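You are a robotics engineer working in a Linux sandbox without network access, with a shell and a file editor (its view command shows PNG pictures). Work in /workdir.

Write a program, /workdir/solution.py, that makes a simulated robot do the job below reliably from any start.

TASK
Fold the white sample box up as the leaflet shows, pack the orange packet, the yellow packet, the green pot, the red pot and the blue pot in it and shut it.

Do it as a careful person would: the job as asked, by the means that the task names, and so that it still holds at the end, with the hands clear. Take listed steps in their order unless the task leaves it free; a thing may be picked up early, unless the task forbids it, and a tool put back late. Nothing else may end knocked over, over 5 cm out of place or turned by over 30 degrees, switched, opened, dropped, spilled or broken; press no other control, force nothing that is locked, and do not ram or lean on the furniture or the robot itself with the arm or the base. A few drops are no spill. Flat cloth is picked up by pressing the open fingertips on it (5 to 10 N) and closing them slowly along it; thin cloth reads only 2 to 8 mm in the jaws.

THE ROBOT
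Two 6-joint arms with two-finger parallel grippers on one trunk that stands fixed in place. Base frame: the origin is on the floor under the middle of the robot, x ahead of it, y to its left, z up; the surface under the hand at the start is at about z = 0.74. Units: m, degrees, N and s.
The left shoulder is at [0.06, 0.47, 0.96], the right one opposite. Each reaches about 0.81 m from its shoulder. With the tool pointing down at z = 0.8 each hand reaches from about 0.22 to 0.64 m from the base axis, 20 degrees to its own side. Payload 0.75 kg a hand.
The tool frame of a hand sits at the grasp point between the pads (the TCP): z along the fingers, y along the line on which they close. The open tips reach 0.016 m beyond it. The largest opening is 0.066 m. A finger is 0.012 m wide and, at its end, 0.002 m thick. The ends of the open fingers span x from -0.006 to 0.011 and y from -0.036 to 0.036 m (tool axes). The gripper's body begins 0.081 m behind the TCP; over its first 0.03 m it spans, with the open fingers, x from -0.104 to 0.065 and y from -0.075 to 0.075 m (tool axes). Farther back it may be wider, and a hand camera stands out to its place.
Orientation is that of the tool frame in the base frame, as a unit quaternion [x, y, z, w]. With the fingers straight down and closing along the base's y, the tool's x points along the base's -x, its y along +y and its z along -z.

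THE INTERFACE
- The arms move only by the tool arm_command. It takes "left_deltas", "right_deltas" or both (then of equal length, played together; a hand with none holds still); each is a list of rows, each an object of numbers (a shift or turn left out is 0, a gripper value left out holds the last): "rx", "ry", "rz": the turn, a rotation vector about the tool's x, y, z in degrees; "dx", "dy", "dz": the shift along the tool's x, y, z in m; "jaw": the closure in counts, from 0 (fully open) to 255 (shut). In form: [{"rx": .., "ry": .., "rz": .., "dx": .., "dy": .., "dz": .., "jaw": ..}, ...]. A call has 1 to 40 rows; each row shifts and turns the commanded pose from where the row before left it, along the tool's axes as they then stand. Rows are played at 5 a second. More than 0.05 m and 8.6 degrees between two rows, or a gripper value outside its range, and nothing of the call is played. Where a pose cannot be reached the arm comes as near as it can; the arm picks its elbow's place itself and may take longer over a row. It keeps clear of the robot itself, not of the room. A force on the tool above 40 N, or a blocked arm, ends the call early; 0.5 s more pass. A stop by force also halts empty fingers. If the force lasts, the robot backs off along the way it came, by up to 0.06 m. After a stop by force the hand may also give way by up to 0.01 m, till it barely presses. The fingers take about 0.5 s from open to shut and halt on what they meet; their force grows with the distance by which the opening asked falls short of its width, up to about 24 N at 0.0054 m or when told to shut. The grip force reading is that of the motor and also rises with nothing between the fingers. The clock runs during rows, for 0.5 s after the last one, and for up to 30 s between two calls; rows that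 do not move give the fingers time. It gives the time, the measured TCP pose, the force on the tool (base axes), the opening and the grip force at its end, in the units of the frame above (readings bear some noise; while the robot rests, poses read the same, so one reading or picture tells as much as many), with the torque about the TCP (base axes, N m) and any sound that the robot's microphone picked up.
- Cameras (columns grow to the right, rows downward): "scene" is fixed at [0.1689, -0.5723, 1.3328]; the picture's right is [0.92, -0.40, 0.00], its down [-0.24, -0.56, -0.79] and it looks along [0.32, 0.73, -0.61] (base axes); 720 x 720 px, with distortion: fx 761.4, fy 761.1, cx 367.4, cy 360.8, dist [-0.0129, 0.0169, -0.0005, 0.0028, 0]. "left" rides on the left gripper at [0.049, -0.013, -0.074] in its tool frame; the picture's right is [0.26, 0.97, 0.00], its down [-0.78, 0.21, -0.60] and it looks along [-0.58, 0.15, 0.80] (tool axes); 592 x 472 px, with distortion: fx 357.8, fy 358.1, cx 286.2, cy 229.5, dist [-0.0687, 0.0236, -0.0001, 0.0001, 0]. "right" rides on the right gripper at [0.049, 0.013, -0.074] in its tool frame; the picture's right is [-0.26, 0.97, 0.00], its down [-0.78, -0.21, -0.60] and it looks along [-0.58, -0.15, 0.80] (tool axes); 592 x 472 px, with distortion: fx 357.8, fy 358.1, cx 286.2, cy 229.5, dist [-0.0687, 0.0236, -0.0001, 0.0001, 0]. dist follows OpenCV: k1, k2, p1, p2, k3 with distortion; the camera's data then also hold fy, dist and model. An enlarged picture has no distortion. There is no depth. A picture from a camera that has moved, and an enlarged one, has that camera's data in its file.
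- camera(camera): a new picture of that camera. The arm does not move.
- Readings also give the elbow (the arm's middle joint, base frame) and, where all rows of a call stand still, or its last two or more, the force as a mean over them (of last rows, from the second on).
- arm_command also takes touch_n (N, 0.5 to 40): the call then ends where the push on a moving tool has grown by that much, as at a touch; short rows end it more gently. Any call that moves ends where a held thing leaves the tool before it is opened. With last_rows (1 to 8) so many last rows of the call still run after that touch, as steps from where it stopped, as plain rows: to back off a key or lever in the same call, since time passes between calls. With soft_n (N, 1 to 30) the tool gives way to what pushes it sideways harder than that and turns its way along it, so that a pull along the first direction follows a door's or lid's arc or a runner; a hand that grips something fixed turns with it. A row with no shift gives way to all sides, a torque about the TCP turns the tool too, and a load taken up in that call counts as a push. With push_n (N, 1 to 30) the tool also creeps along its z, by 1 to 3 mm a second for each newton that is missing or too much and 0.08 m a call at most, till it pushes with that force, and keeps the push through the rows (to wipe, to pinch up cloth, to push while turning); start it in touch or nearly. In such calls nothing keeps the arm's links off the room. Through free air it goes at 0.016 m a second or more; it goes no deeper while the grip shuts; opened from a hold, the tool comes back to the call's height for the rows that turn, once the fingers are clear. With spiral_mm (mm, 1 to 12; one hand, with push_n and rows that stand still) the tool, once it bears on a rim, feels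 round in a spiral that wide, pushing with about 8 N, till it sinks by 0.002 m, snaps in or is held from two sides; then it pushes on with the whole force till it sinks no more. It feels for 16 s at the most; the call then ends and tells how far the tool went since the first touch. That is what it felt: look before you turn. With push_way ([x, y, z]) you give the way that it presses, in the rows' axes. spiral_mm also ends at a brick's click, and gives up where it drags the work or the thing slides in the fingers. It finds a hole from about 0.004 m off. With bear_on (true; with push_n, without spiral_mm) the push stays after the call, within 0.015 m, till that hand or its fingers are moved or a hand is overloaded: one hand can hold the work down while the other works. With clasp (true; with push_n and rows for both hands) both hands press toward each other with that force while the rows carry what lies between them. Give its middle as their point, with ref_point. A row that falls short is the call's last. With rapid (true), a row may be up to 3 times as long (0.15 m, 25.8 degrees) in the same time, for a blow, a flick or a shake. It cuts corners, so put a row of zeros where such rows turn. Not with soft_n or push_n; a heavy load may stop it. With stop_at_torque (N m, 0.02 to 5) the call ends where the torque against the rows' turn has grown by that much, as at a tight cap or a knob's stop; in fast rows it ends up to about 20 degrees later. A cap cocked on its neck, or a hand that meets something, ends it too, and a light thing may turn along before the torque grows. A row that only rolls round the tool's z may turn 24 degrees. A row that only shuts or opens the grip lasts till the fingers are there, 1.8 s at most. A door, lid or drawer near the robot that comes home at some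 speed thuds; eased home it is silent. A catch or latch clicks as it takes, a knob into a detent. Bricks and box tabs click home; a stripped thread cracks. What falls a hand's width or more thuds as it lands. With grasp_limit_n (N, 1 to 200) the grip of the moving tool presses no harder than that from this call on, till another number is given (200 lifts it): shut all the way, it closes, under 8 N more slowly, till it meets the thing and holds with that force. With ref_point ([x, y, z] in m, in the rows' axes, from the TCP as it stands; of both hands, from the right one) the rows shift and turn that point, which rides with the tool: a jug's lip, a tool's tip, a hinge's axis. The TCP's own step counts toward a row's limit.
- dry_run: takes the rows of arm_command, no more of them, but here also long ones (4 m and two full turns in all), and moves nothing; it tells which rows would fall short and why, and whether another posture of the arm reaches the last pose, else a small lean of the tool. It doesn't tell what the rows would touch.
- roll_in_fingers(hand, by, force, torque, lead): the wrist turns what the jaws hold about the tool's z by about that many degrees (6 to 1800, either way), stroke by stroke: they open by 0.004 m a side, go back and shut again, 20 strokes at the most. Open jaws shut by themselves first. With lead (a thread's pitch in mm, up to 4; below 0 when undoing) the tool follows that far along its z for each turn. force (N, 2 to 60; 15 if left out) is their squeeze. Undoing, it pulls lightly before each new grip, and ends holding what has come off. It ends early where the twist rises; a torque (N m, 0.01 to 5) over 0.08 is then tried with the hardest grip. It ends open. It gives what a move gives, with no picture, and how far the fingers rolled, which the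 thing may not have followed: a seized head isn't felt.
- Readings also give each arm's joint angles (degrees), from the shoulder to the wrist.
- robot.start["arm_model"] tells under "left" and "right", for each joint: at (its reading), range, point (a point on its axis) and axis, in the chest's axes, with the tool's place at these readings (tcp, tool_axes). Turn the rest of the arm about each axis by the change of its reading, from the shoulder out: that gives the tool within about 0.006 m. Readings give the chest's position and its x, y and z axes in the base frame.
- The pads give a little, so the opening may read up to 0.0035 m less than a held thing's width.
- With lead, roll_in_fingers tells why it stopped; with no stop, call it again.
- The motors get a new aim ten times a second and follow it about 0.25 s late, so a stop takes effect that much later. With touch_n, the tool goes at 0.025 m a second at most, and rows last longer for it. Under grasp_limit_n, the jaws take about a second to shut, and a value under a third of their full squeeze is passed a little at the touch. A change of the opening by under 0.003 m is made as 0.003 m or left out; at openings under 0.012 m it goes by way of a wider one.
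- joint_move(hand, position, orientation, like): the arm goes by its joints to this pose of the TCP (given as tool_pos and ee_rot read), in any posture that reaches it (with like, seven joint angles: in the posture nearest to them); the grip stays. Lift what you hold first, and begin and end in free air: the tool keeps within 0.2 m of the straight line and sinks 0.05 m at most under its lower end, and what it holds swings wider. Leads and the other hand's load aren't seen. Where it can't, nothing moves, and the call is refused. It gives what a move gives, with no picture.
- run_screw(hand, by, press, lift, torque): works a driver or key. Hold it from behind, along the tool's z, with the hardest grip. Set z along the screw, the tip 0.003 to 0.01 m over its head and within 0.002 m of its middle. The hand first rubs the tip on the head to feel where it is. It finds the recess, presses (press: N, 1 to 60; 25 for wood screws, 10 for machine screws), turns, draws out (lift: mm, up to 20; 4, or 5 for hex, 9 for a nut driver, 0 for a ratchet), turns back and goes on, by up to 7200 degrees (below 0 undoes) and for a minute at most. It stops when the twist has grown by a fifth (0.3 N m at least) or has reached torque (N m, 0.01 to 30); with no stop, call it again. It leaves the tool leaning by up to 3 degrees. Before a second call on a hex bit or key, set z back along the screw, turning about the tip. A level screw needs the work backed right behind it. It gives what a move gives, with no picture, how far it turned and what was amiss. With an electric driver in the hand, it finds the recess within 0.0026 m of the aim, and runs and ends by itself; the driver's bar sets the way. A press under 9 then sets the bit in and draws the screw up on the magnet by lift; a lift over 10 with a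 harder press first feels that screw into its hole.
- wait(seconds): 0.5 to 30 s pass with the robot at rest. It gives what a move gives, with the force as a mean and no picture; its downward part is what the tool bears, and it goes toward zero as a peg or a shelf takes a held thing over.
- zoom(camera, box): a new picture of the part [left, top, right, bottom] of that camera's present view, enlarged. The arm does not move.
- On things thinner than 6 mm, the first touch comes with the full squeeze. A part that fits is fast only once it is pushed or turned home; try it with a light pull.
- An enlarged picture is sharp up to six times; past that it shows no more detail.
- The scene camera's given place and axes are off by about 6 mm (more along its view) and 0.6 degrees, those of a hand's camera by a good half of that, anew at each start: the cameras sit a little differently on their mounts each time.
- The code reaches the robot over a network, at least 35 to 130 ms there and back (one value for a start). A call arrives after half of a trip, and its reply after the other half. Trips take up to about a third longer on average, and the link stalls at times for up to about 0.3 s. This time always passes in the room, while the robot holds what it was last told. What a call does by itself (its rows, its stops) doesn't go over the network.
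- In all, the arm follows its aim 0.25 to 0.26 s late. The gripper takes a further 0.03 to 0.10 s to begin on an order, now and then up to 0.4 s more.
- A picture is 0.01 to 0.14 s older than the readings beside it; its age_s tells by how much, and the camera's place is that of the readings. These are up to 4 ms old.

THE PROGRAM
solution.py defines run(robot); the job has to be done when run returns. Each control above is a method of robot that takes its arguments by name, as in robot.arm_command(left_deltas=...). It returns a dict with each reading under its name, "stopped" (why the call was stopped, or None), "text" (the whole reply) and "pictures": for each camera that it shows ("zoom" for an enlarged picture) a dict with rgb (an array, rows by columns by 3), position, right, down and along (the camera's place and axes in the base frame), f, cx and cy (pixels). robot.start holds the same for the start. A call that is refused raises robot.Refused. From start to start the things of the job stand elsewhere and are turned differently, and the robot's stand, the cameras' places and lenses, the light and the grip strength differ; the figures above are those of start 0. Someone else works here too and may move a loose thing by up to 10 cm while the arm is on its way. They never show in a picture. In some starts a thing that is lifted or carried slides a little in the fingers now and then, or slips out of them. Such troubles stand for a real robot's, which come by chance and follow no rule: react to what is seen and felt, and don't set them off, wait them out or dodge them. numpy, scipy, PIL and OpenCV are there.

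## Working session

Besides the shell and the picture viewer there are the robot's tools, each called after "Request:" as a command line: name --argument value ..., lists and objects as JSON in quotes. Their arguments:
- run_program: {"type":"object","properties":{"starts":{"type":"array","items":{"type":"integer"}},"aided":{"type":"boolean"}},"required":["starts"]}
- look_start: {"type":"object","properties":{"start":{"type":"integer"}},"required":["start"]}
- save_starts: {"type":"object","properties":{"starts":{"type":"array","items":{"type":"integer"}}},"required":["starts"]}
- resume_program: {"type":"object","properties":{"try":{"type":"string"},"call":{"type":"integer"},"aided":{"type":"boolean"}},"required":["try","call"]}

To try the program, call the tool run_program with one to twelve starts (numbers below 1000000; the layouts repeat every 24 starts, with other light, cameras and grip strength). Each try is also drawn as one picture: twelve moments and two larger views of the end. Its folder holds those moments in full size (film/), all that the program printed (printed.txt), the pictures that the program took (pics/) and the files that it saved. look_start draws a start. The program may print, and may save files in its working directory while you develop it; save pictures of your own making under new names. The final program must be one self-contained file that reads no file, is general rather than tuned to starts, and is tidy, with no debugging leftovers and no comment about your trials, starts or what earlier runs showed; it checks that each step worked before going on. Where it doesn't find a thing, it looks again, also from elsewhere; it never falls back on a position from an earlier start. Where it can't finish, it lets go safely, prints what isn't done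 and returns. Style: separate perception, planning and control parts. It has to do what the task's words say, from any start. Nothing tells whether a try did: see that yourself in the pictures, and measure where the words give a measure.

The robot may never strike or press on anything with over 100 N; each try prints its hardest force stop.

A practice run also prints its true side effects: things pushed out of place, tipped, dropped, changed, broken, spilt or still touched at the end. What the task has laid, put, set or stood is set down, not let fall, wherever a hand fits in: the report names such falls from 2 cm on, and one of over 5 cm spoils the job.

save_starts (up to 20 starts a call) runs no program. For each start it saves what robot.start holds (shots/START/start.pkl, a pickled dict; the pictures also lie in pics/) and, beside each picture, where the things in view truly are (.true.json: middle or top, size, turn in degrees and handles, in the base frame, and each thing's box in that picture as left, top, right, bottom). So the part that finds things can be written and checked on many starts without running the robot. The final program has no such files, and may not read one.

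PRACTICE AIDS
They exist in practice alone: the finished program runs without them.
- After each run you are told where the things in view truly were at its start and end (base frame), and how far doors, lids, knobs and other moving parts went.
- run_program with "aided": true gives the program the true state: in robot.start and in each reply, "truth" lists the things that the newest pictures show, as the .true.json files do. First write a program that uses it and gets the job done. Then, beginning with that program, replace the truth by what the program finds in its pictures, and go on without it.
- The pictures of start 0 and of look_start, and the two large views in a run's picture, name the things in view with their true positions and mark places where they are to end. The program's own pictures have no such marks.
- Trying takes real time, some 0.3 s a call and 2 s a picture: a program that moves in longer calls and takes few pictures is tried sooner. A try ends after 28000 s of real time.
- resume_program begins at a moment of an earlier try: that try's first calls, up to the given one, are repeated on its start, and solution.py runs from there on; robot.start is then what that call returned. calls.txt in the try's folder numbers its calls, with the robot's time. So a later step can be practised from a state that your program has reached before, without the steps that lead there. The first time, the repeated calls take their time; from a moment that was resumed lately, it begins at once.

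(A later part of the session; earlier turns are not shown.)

View /workdir/m0.jpg

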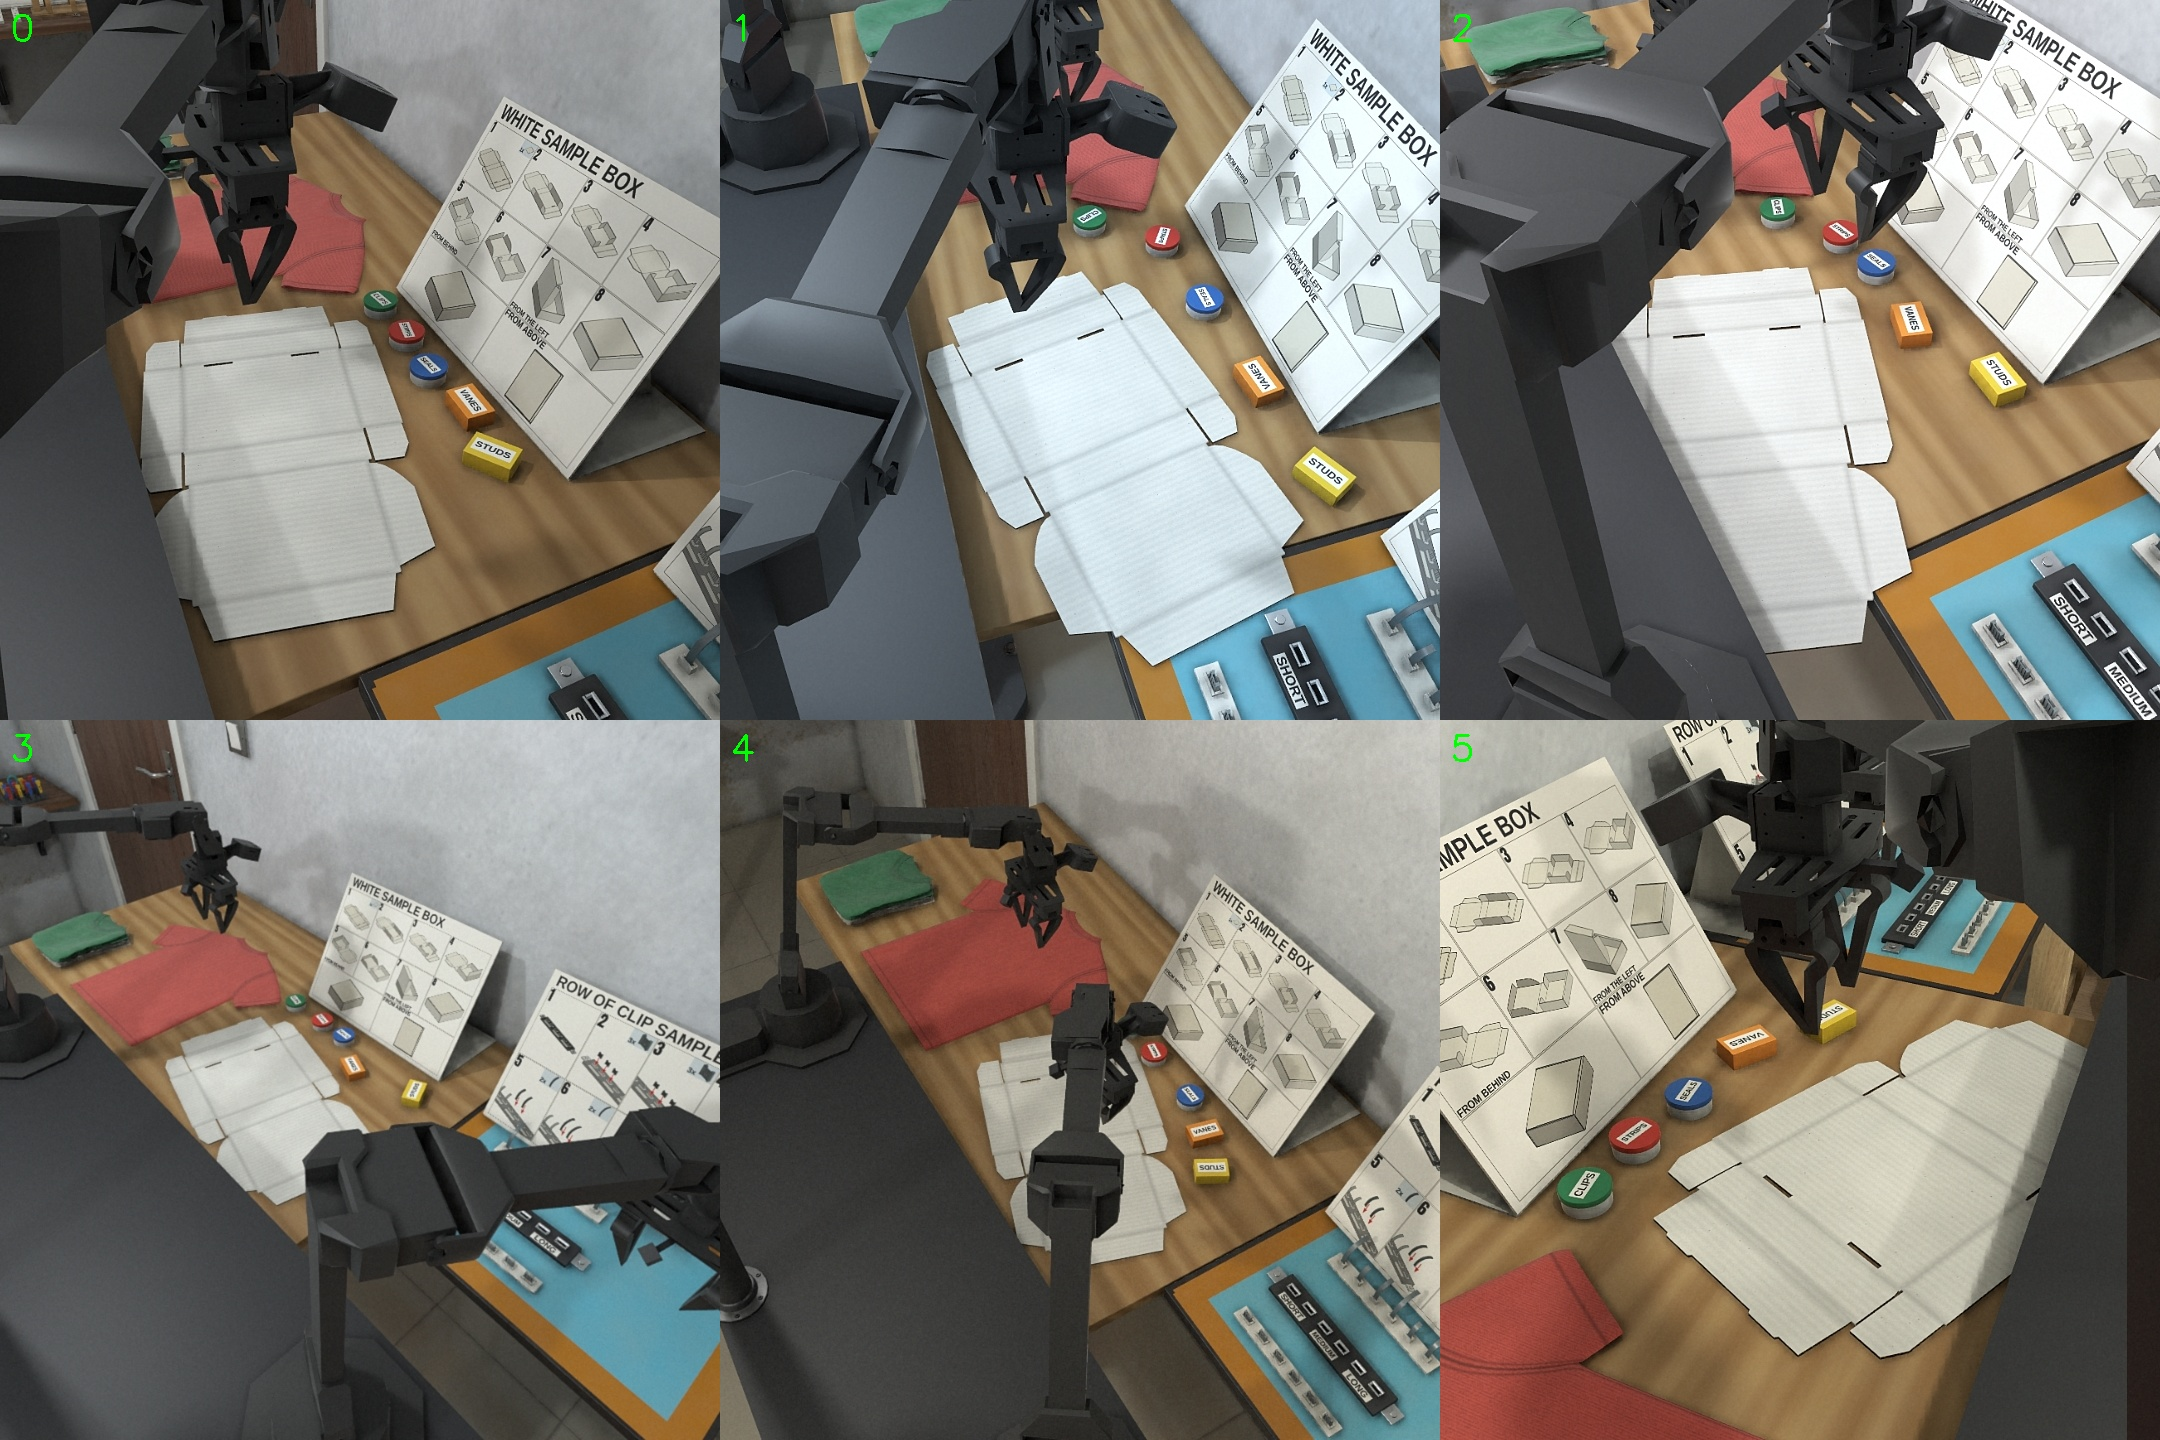

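View /workdir/m1.jpg

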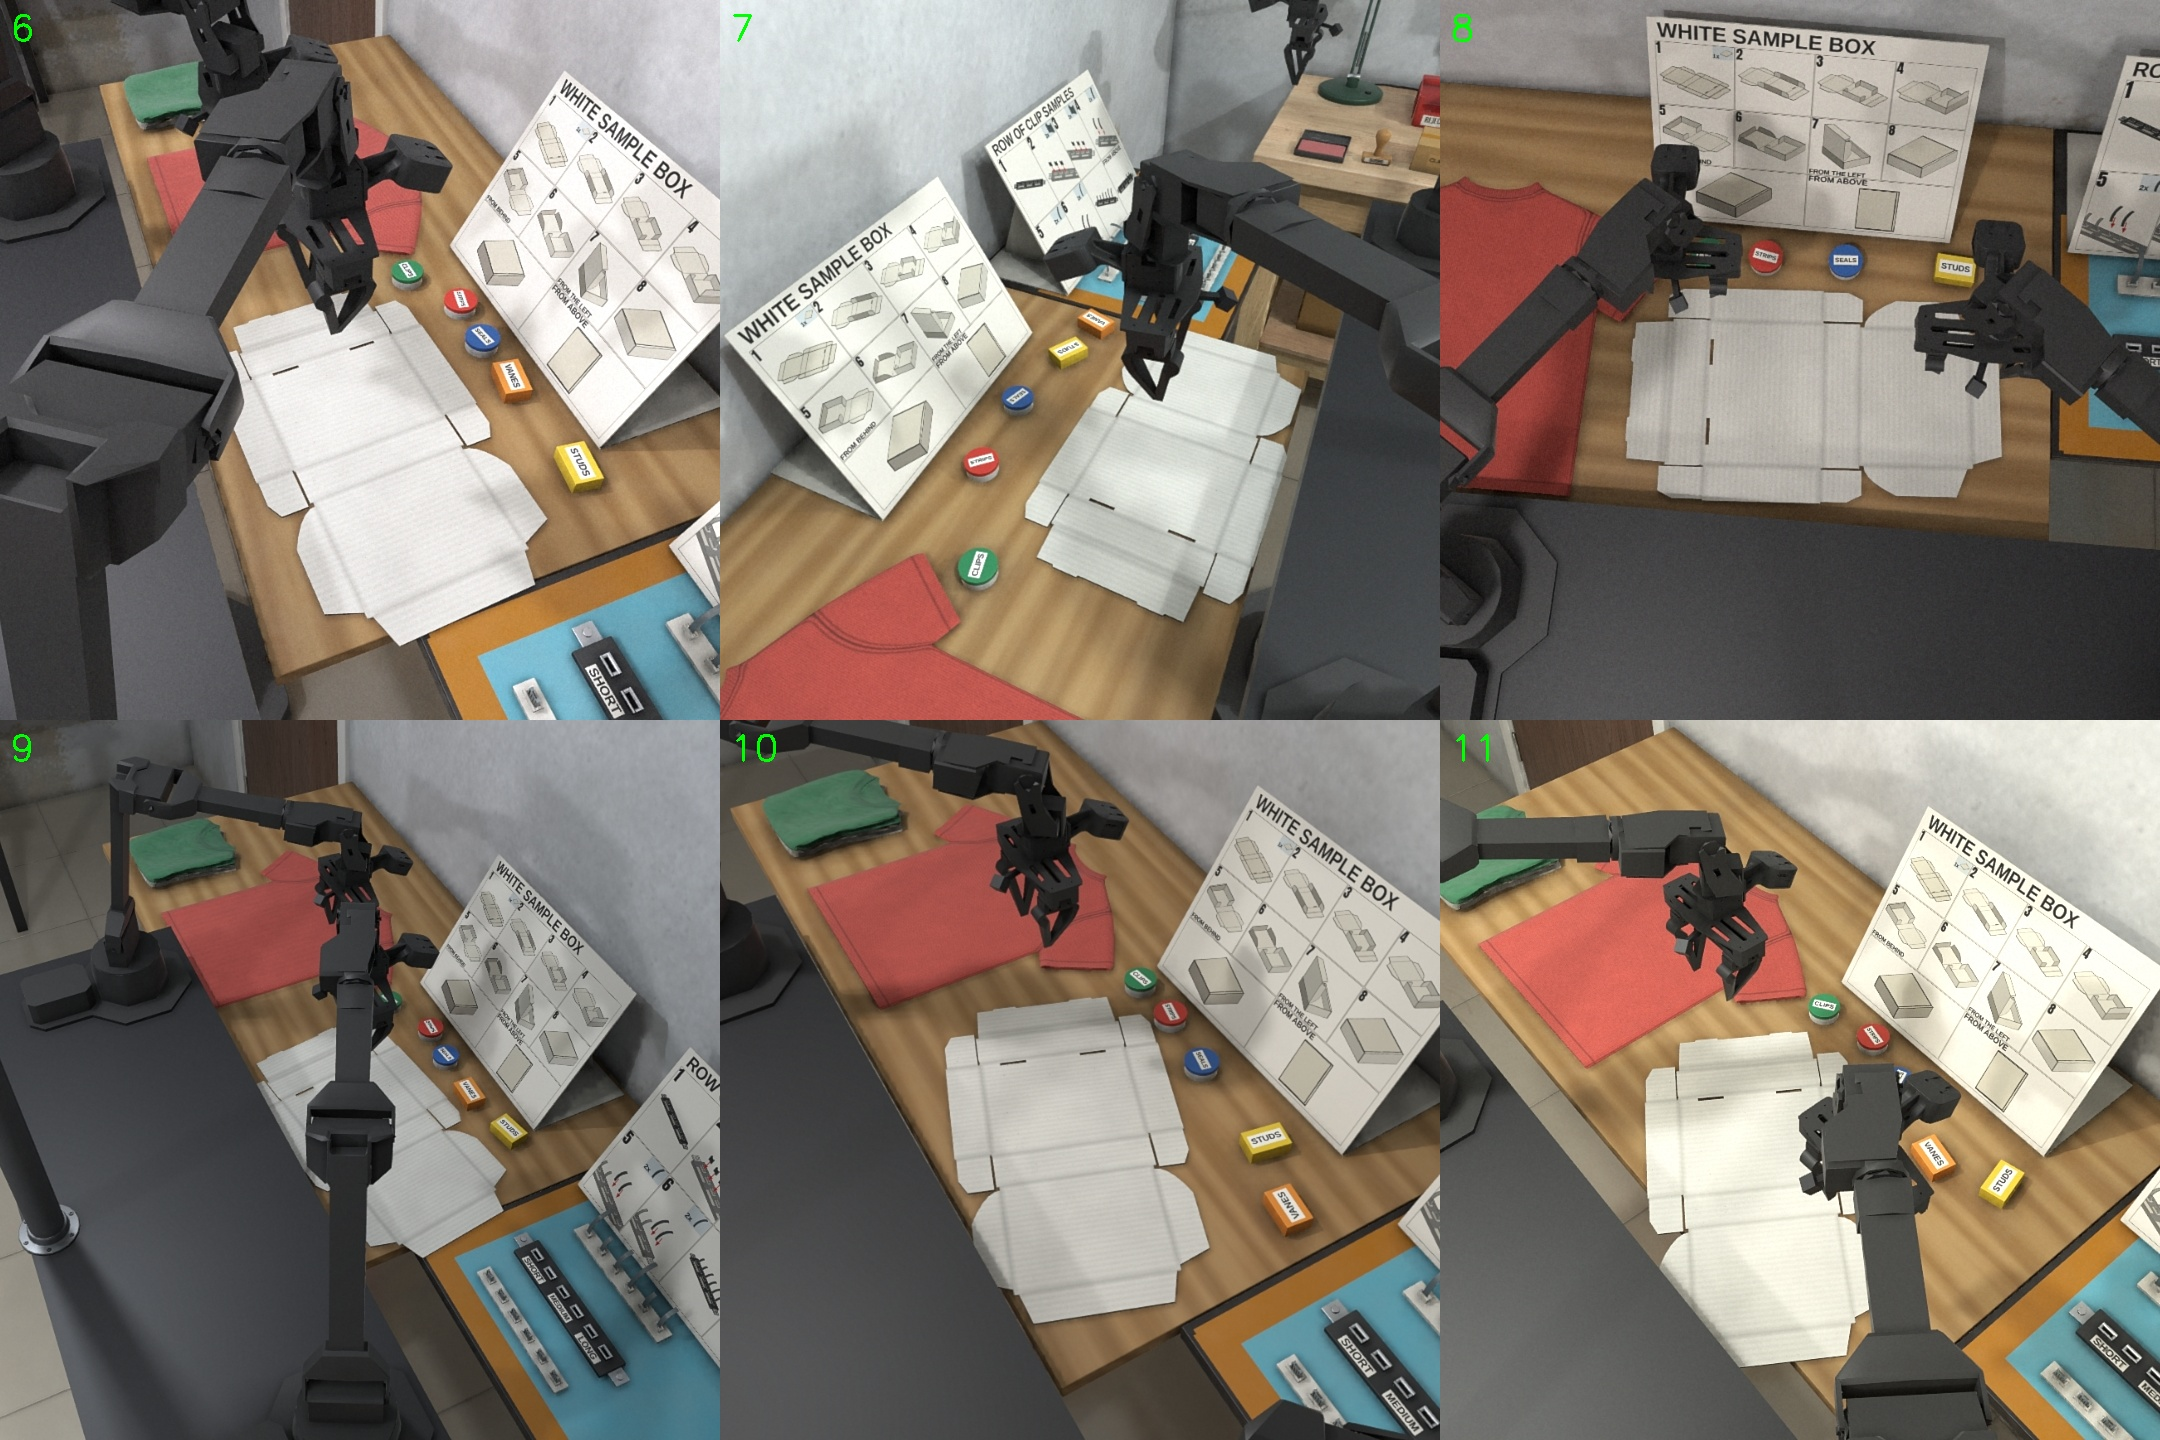

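View /workdir/m2.jpg

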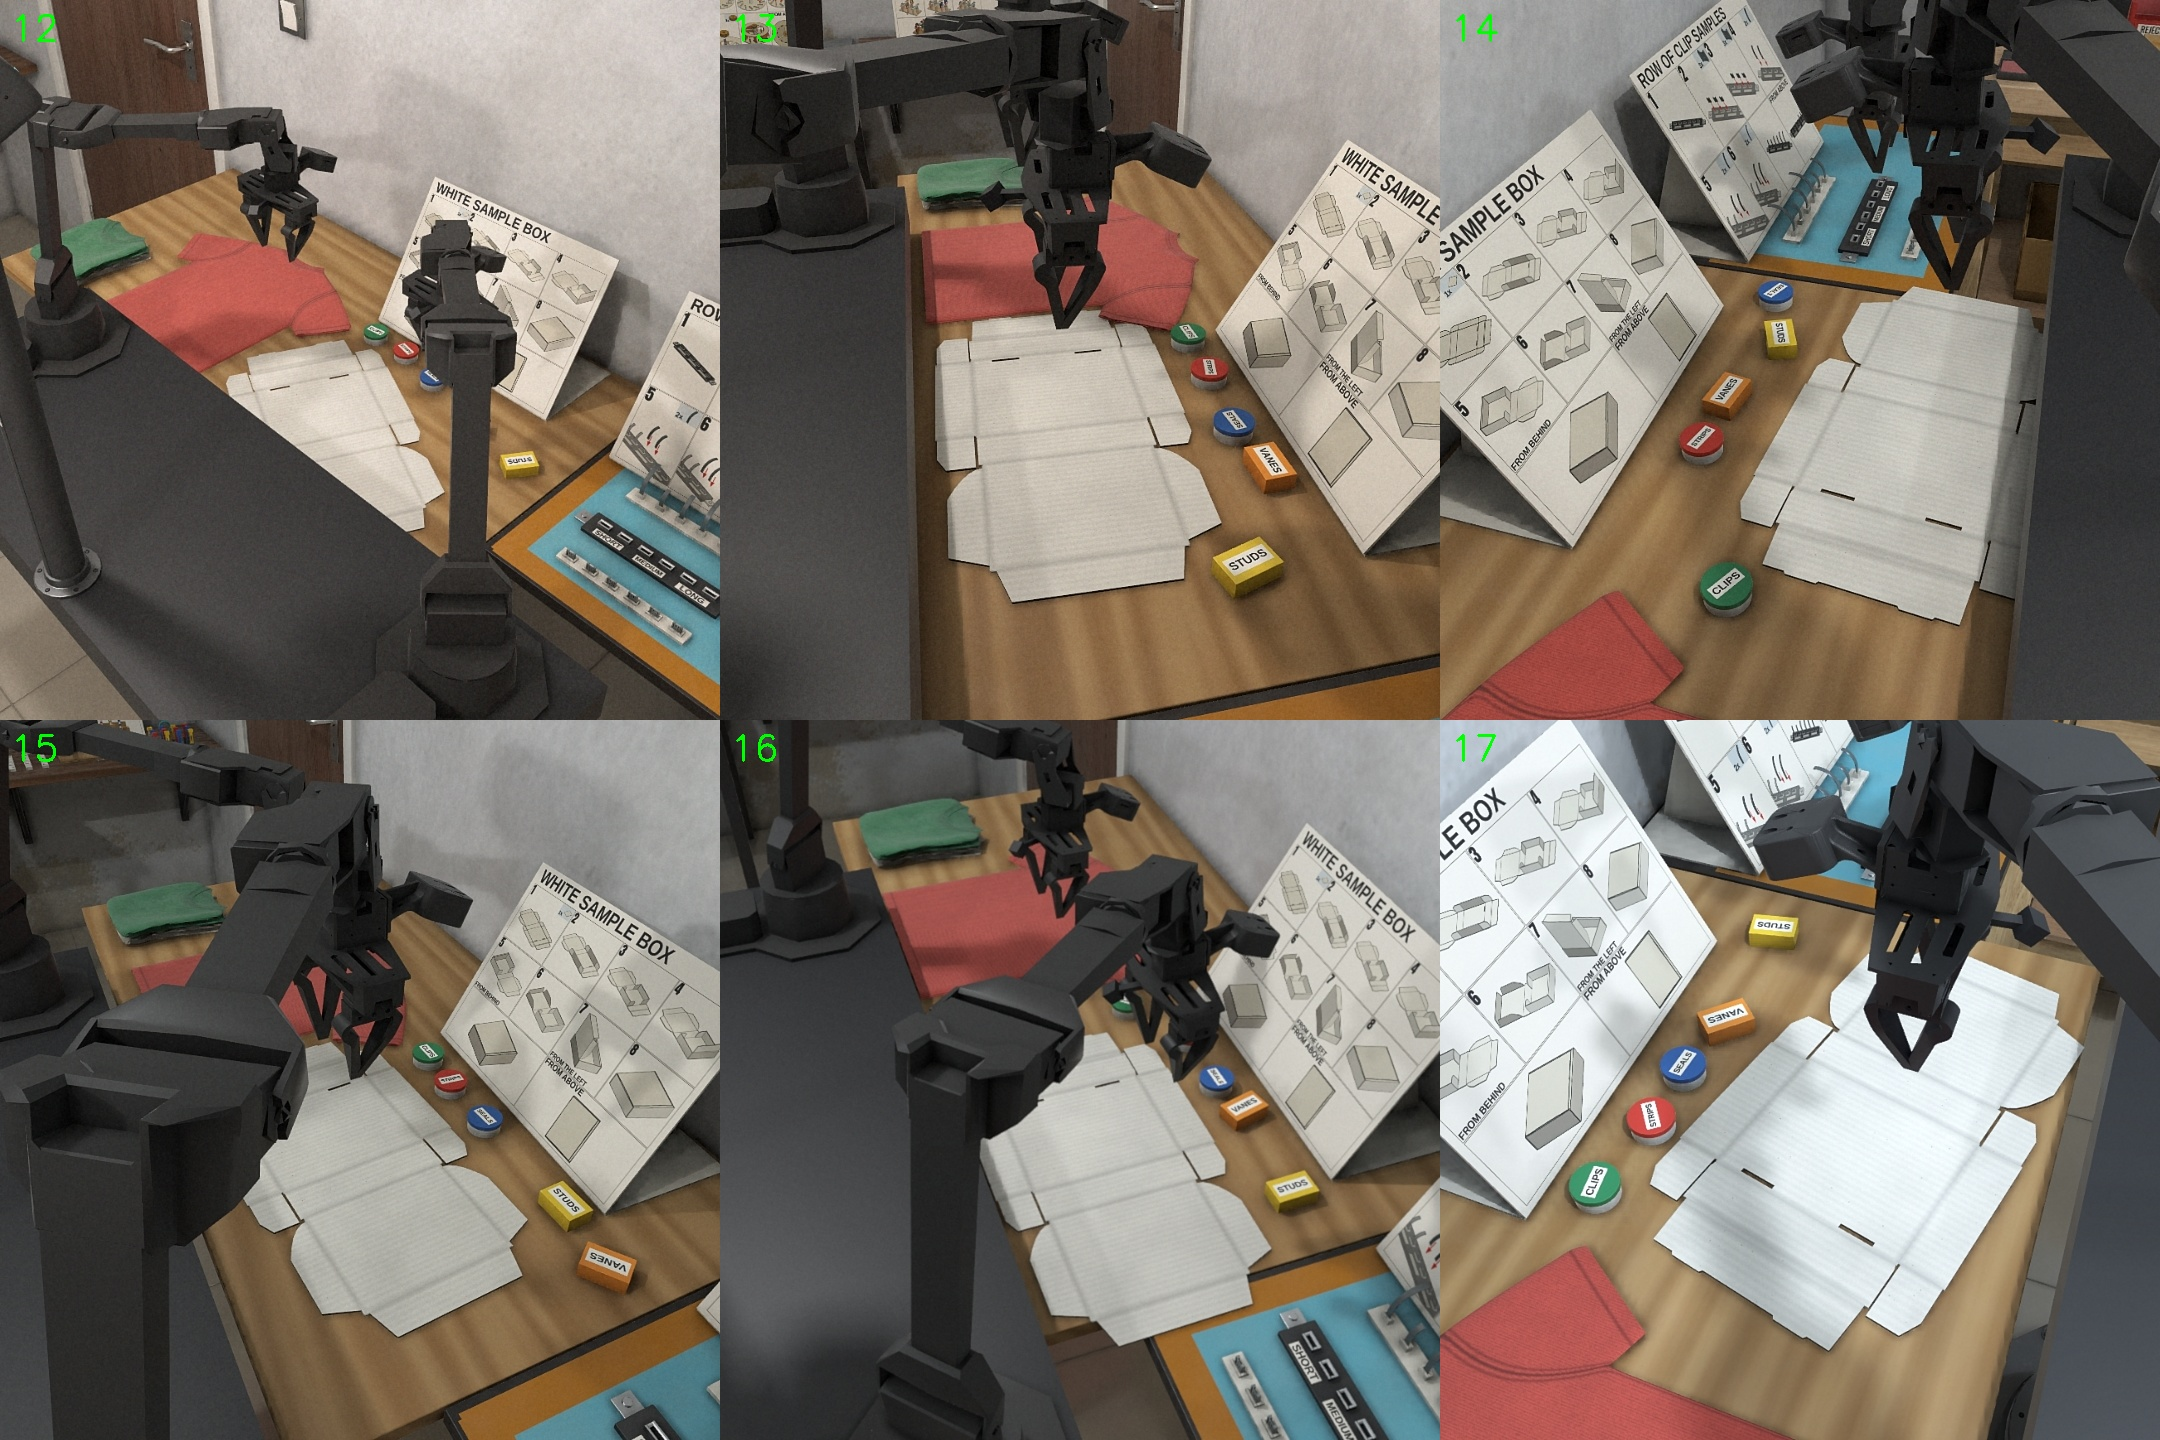

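View /workdir/m3.jpg

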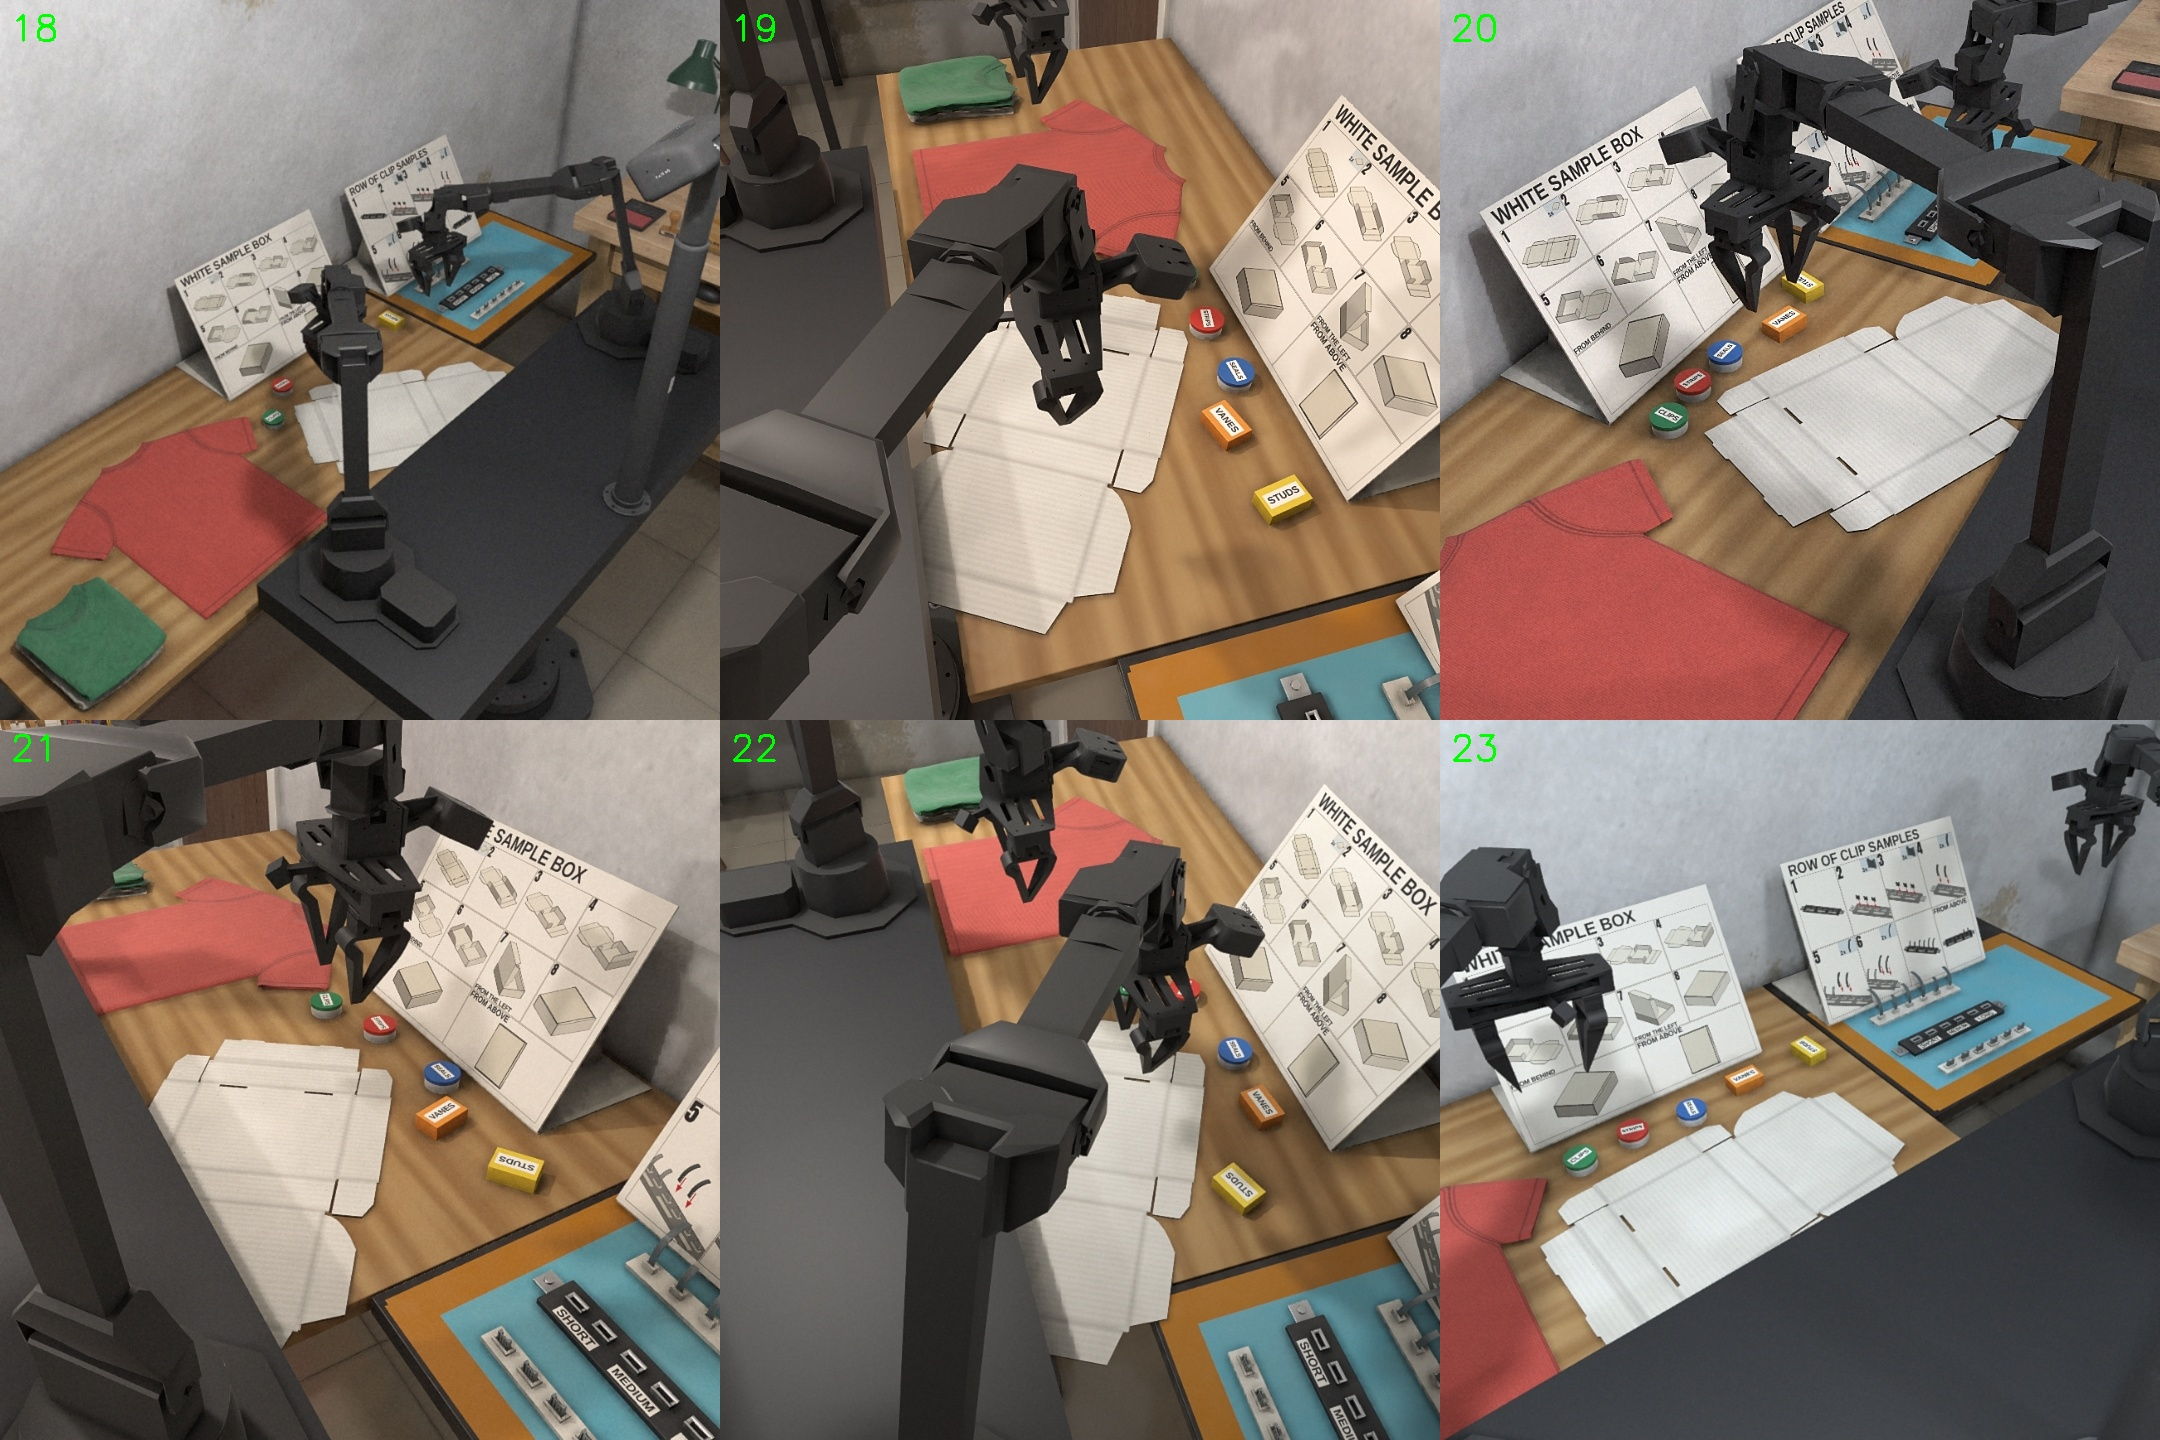

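```bash
cd /workdir; cat > solution.py <<'E'
import numpy as np, json
def run(robot):
    print(json.dumps(robot.start.get('truth'))[:6000])
    print([m for m in dir(robot) if not m.startswith('_')])
    for b in ([200,10,380,130],[370,20,550,140],[200,90,380,210],[370,100,550,220],[260,140,480,260],[180,280,380,510],[370,280,570,510]):
        r=robot.zoom(camera='scene',box=b)
        print({k:(v if k!='rgb' else v.shape) for k,v in r['pictures']['zoom'].items()})
    print(r.keys()); print(r['text'])
E
```

```text
(no output)
```

Request:
run_program --starts '[8]' --aided true

```text
start 8: the program ran to its end; ended at 1 s after 7 calls; force stops 0; side effects: none; picture: runs/003_start8/film.png
truly, at the start (base frame, m): white sample box middle [0.357, 0.143, 0.741], turned -177.0 degrees; orange packet middle [0.496, -0.207, 0.75], turned -1.0 degrees; white sample box inside top [0.357, 0.141, 0.743], turned -177.0 degrees; yellow packet middle [0.554, -0.109, 0.75], turned -95.0 degrees; green pot middle [0.546, 0.238, 0.75], turned -71.0 degrees; red pot middle [0.55, 0.158, 0.75], turned -102.0 degrees; blue pot middle [0.553, 0.045, 0.75], turned -86.0 degrees; white sample box left front ear middle [0.476, 0.257, 0.741], turned to -0.0 degrees (shut 90.0, open 0.0); white sample box front wall middle [0.351, 0.249, 0.741], turned to -0.0 degrees (shut 90.0, open 0.0); white sample box wall top middle [0.35, 0.276, 0.741], turned to -0.0 degrees (shut 90.0, open 0.0); white sample box inner wall middle [0.348, 0.303, 0.741], turned to -0.0 degrees (shut 90.0, open 0.0); white sample box left side middle [0.483, 0.15, 0.741], turned to 0.0 degrees (shut 90.0, open 0.0); white sample box lid middle [0.369, -0.063, 0.741], turned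 to 0.0 degrees (shut 90.0, open 0.0); white sample box lid flap middle [0.374, -0.159, 0.741], turned to 0.0 degrees (shut 90.0, open 0.0); white sample box right lid wing middle [0.253, -0.073, 0.741], turned to 0.0 degrees (shut 90.0, open 0.0); white sample box right front ear middle [0.226, 0.243, 0.741], turned to -0.0 degrees (shut 90.0, open 0.0)
truly, at the end (base frame, m): white sample box middle [0.357, 0.143, 0.741], turned -177.0 degrees; orange packet middle [0.496, -0.207, 0.75], turned -1.0 degrees; white sample box inside top [0.357, 0.141, 0.743], turned -177.0 degrees; yellow packet middle [0.554, -0.109, 0.75], turned -95.0 degrees; green pot middle [0.546, 0.238, 0.75], turned -71.0 degrees; red pot middle [0.55, 0.158, 0.75], turned -102.0 degrees; blue pot middle [0.553, 0.045, 0.75], turned -86.0 degrees; white sample box left front ear middle [0.476, 0.257, 0.741], turned to -0.0 degrees (shut 90.0, open 0.0); white sample box front wall middle [0.351, 0.249, 0.741], turned to -0.0 degrees (shut 90.0, open 0.0); white sample box wall top middle [0.35, 0.276, 0.741], turned to -0.0 degrees (shut 90.0, open 0.0); white sample box inner wall middle [0.348, 0.303, 0.741], turned to -0.0 degrees (shut 90.0, open 0.0); white sample box left side middle [0.483, 0.15, 0.741], turned to 0.0 degrees (shut 90.0, open 0.0); white sample box lid middle [0.369, -0.063, 0.741], turned to 0.0 degrees (shut 90.0, open 0.0); white sample box lid flap middle [0.374, -0.159, 0.741], turned to 0.0 degrees (shut 90.0, open 0.0); white sample box right lid wing middle [0.253, -0.073, 0.741], turned to 0.0 degrees (shut 90.0, open 0.0); white sample box right front ear middle [0.226, 0.243, 0.741], turned to -0.0 degrees (shut 90.0, open 0.0)
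truly, parts that move: white sample box left front ear turns from 90 (shut) to 0 (open) degrees: -0 at the start, -0 to -0 on the way, -0 at the end; white sample box front wall turns from 90 (shut) to 0 (open) degrees: -0 at the start, -0 to -0 on the way, -0 at the end; white sample box wall top turns from 90 (shut) to 0 (open) degrees: -0 at the start, -0 to -0 on the way, -0 at the end; white sample box inner wall turns from 90 (shut) to 0 (open) degrees: -0 at the start, -0 to -0 on the way, -0 at the end; white sample box left side turns from 90 (shut) to 0 (open) degrees: 0 at the start, 0 to 0 on the way, 0 at the end; white sample box lid turns from 90 (shut) to 0 (open) degrees: 0 at the start, 0 to 0 on the way, 0 at the end; white sample box lid flap turns from 90 (shut) to 0 (open) degrees: 0 at the start, 0 to 0 on the way, 0 at the end; white sample box right lid wing turns from 90 (shut) to 0 (open) degrees: 0 at the start, 0 to 0 on the way, 0 at the end
ivot": [0.373, -0.139, 0.741], "now": 0.0, "shut_open": [90.0, 0.0]}, {"name": "white sample box right lid wing", "centre": [0.253, -0.073, 0.741], "handles": [[0.241, -0.084, 0.741]], "moves": "turns", "axis": [-0.06, 1.0, 0.0], "pivot": [0.272, -0.068, 0.741], "now": 0.0, "shut_open": [90.0, 0.0]}, {"name": "white sample box right front ear", "centre": [0.226, 0.243, 0.741], "handles": [[0.229, 0.266, 0.741]], "moves": "turns", "axis": [1.0, 0.06, 0.0], "pivot": [0.227, 0.214, 0.741], "now": -0.0, "shut_open": [90.0, 0.0]}]
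['Refused', 'start']
{'position': array([0.0451, 0.0706, 2.0314]), 'right': array([ 0.0675, -0.9977,  0.    ]), 'down': array([-0.9613, -0.0651, -0.2677]), 'along': array([ 0.2671,  0.0181, -0.9635]), 'f': 3836.9, 'cx': 670.3, 'cy': 1480.2, 'age_s': 0.031, 'rgb': (720, 720, 3)}
{'position': array([0.0451, 0.0706, 2.0314]), 'right': array([ 0.0675, -0.9977,  0.    ]), 'down': array([-0.9613, -0.0651, -0.2677]), 'along': array([ 0.2671,  0.0181, -0.9635]), 'f': 3849.3, 'cx': -9.0, 'cy': 1483.0, 'age_s': 0.014, 'rgb': (720, 720, 3)}
{'position': array([0.0451, 0.0706, 2.0314]), 'right': array([ 0.0675, -0.9977,  0.    ]), 'down': array([-0.9613, -0.0651, -0.2677]), 'along': array([ 0.2671,  0.0181, -0.9635]), 'f': 3840.4, 'cx': 670.0, 'cy': 1201.8, 'age_s': 0.044, 'rgb': (720, 720, 3)}
{'position': array([0.0451, 0.0706, 2.0314]), 'right': array([ 0.0675, -0.9977,  0.    ]), 'down': array([-0.9613, -0.0651, -0.2677]), 'along': array([ 0.2671,  0.0181, -0.9635]), 'f': 3852.8, 'cx': -9.7, 'cy': 1163.6, 'age_s': 0.041, 'rgb': (720, 720, 3)}
{'position': array([0.0451, 0.0706, 2.0314]), 'right': array([ 0.0675, -0.9977,  0.    ]), 'down': array([-0.9613, -0.0651, -0.2677]), 'along': array([ 0.2671,  0.0181, -0.9635]), 'f': 3149.0, 'cx': 352.2, 'cy': 886.2, 'age_s': 0.028, 'rgb': (720, 720, 3)}
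{'position': array([0.0451, 0.0706, 2.0314]), 'right': array([ 0.0675, -0.9977,  0.    ]), 'down': array([-0.9613, -0.0651, -0.2677]), 'along': array([ 0.2671,  0.0181, -0.9635]), 'f': 3007.4, 'cx': 633.7, 'cy': 252.7, 'age_s': 0.034, 'rgb': (720, 720, 3)}
{'position': array([0.0451, 0.0706, 2.0314]), 'right': array([ 0.0675, -0.9977,  0.    ]), 'down': array([-0.9613, -0.0651, -0.2677]), 'along': array([ 0.2671,  0.0181, -0.9635]), 'f': 3011.8, 'cx': 39.4, 'cy': 252.8, 'age_s': 0.044, 'rgb': (720, 720, 3)}
dict_keys(['stopped', 'text', '3.13 times; it has an f, cx and cy of its own', 'truth', 'pictures'])
3.13 times; it has an f, cx and cy of its own
```

```bash
cd /workdir; ls -R runs/003_start8; cat runs/003_start8/calls.txt; python3 -c "
import cv2,glob,numpy as np
f=sorted(glob.glob('runs/003_start8/pics/*zoom*.png'))
print(f)
ims=[cv2.imread(x) for x in f]
cv2.imwrite('a.png',np.vstack([np.hstack(ims[:2]),np.hstack(ims[2:4])]))
cv2.imwrite('b.png',np.hstack(ims[5:7]))
"; python3 -c "import mujoco; print(mujoco.__version__)"
```

```text
runs/003_start8:
calls.txt
film
film.png
pics
printed.txt
solution.py

runs/003_start8/film:
00_0s.png
01_0s.png
02_0s.png
03_0s.png
04_0s.png
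05_0s.png
06_1s.png
07_1s.png
08_1s.png
09_1s.png
10_1s.png
11_1s.png

runs/003_start8/pics:
000_left.json
000_left.png
000_right.json
000_right.png
000_scene.json
000_scene.png
001_zoom.json
001_zoom.png
002_zoom.json
002_zoom.png
003_zoom.json
003_zoom.png
004_zoom.json
004_zoom.png
005_zoom.json
005_zoom.png
006_zoom.json
006_zoom.png
007_zoom.json
007_zoom.png
1 0.1 s zoom
2 0.2 s zoom
3 0.4 s zoom
4 0.5 s zoom
5 0.6 s zoom
6 0.8 s zoom
7 0.9 s zoom
['runs/003_start8/pics/001_zoom.png', 'runs/003_start8/pics/002_zoom.png', 'runs/003_start8/pics/003_zoom.png', 'runs/003_start8/pics/004_zoom.png', 'runs/003_start8/pics/005_zoom.png', 'runs/003_start8/pics/006_zoom.png', 'runs/003_start8/pics/007_zoom.png']
3.10.0
```

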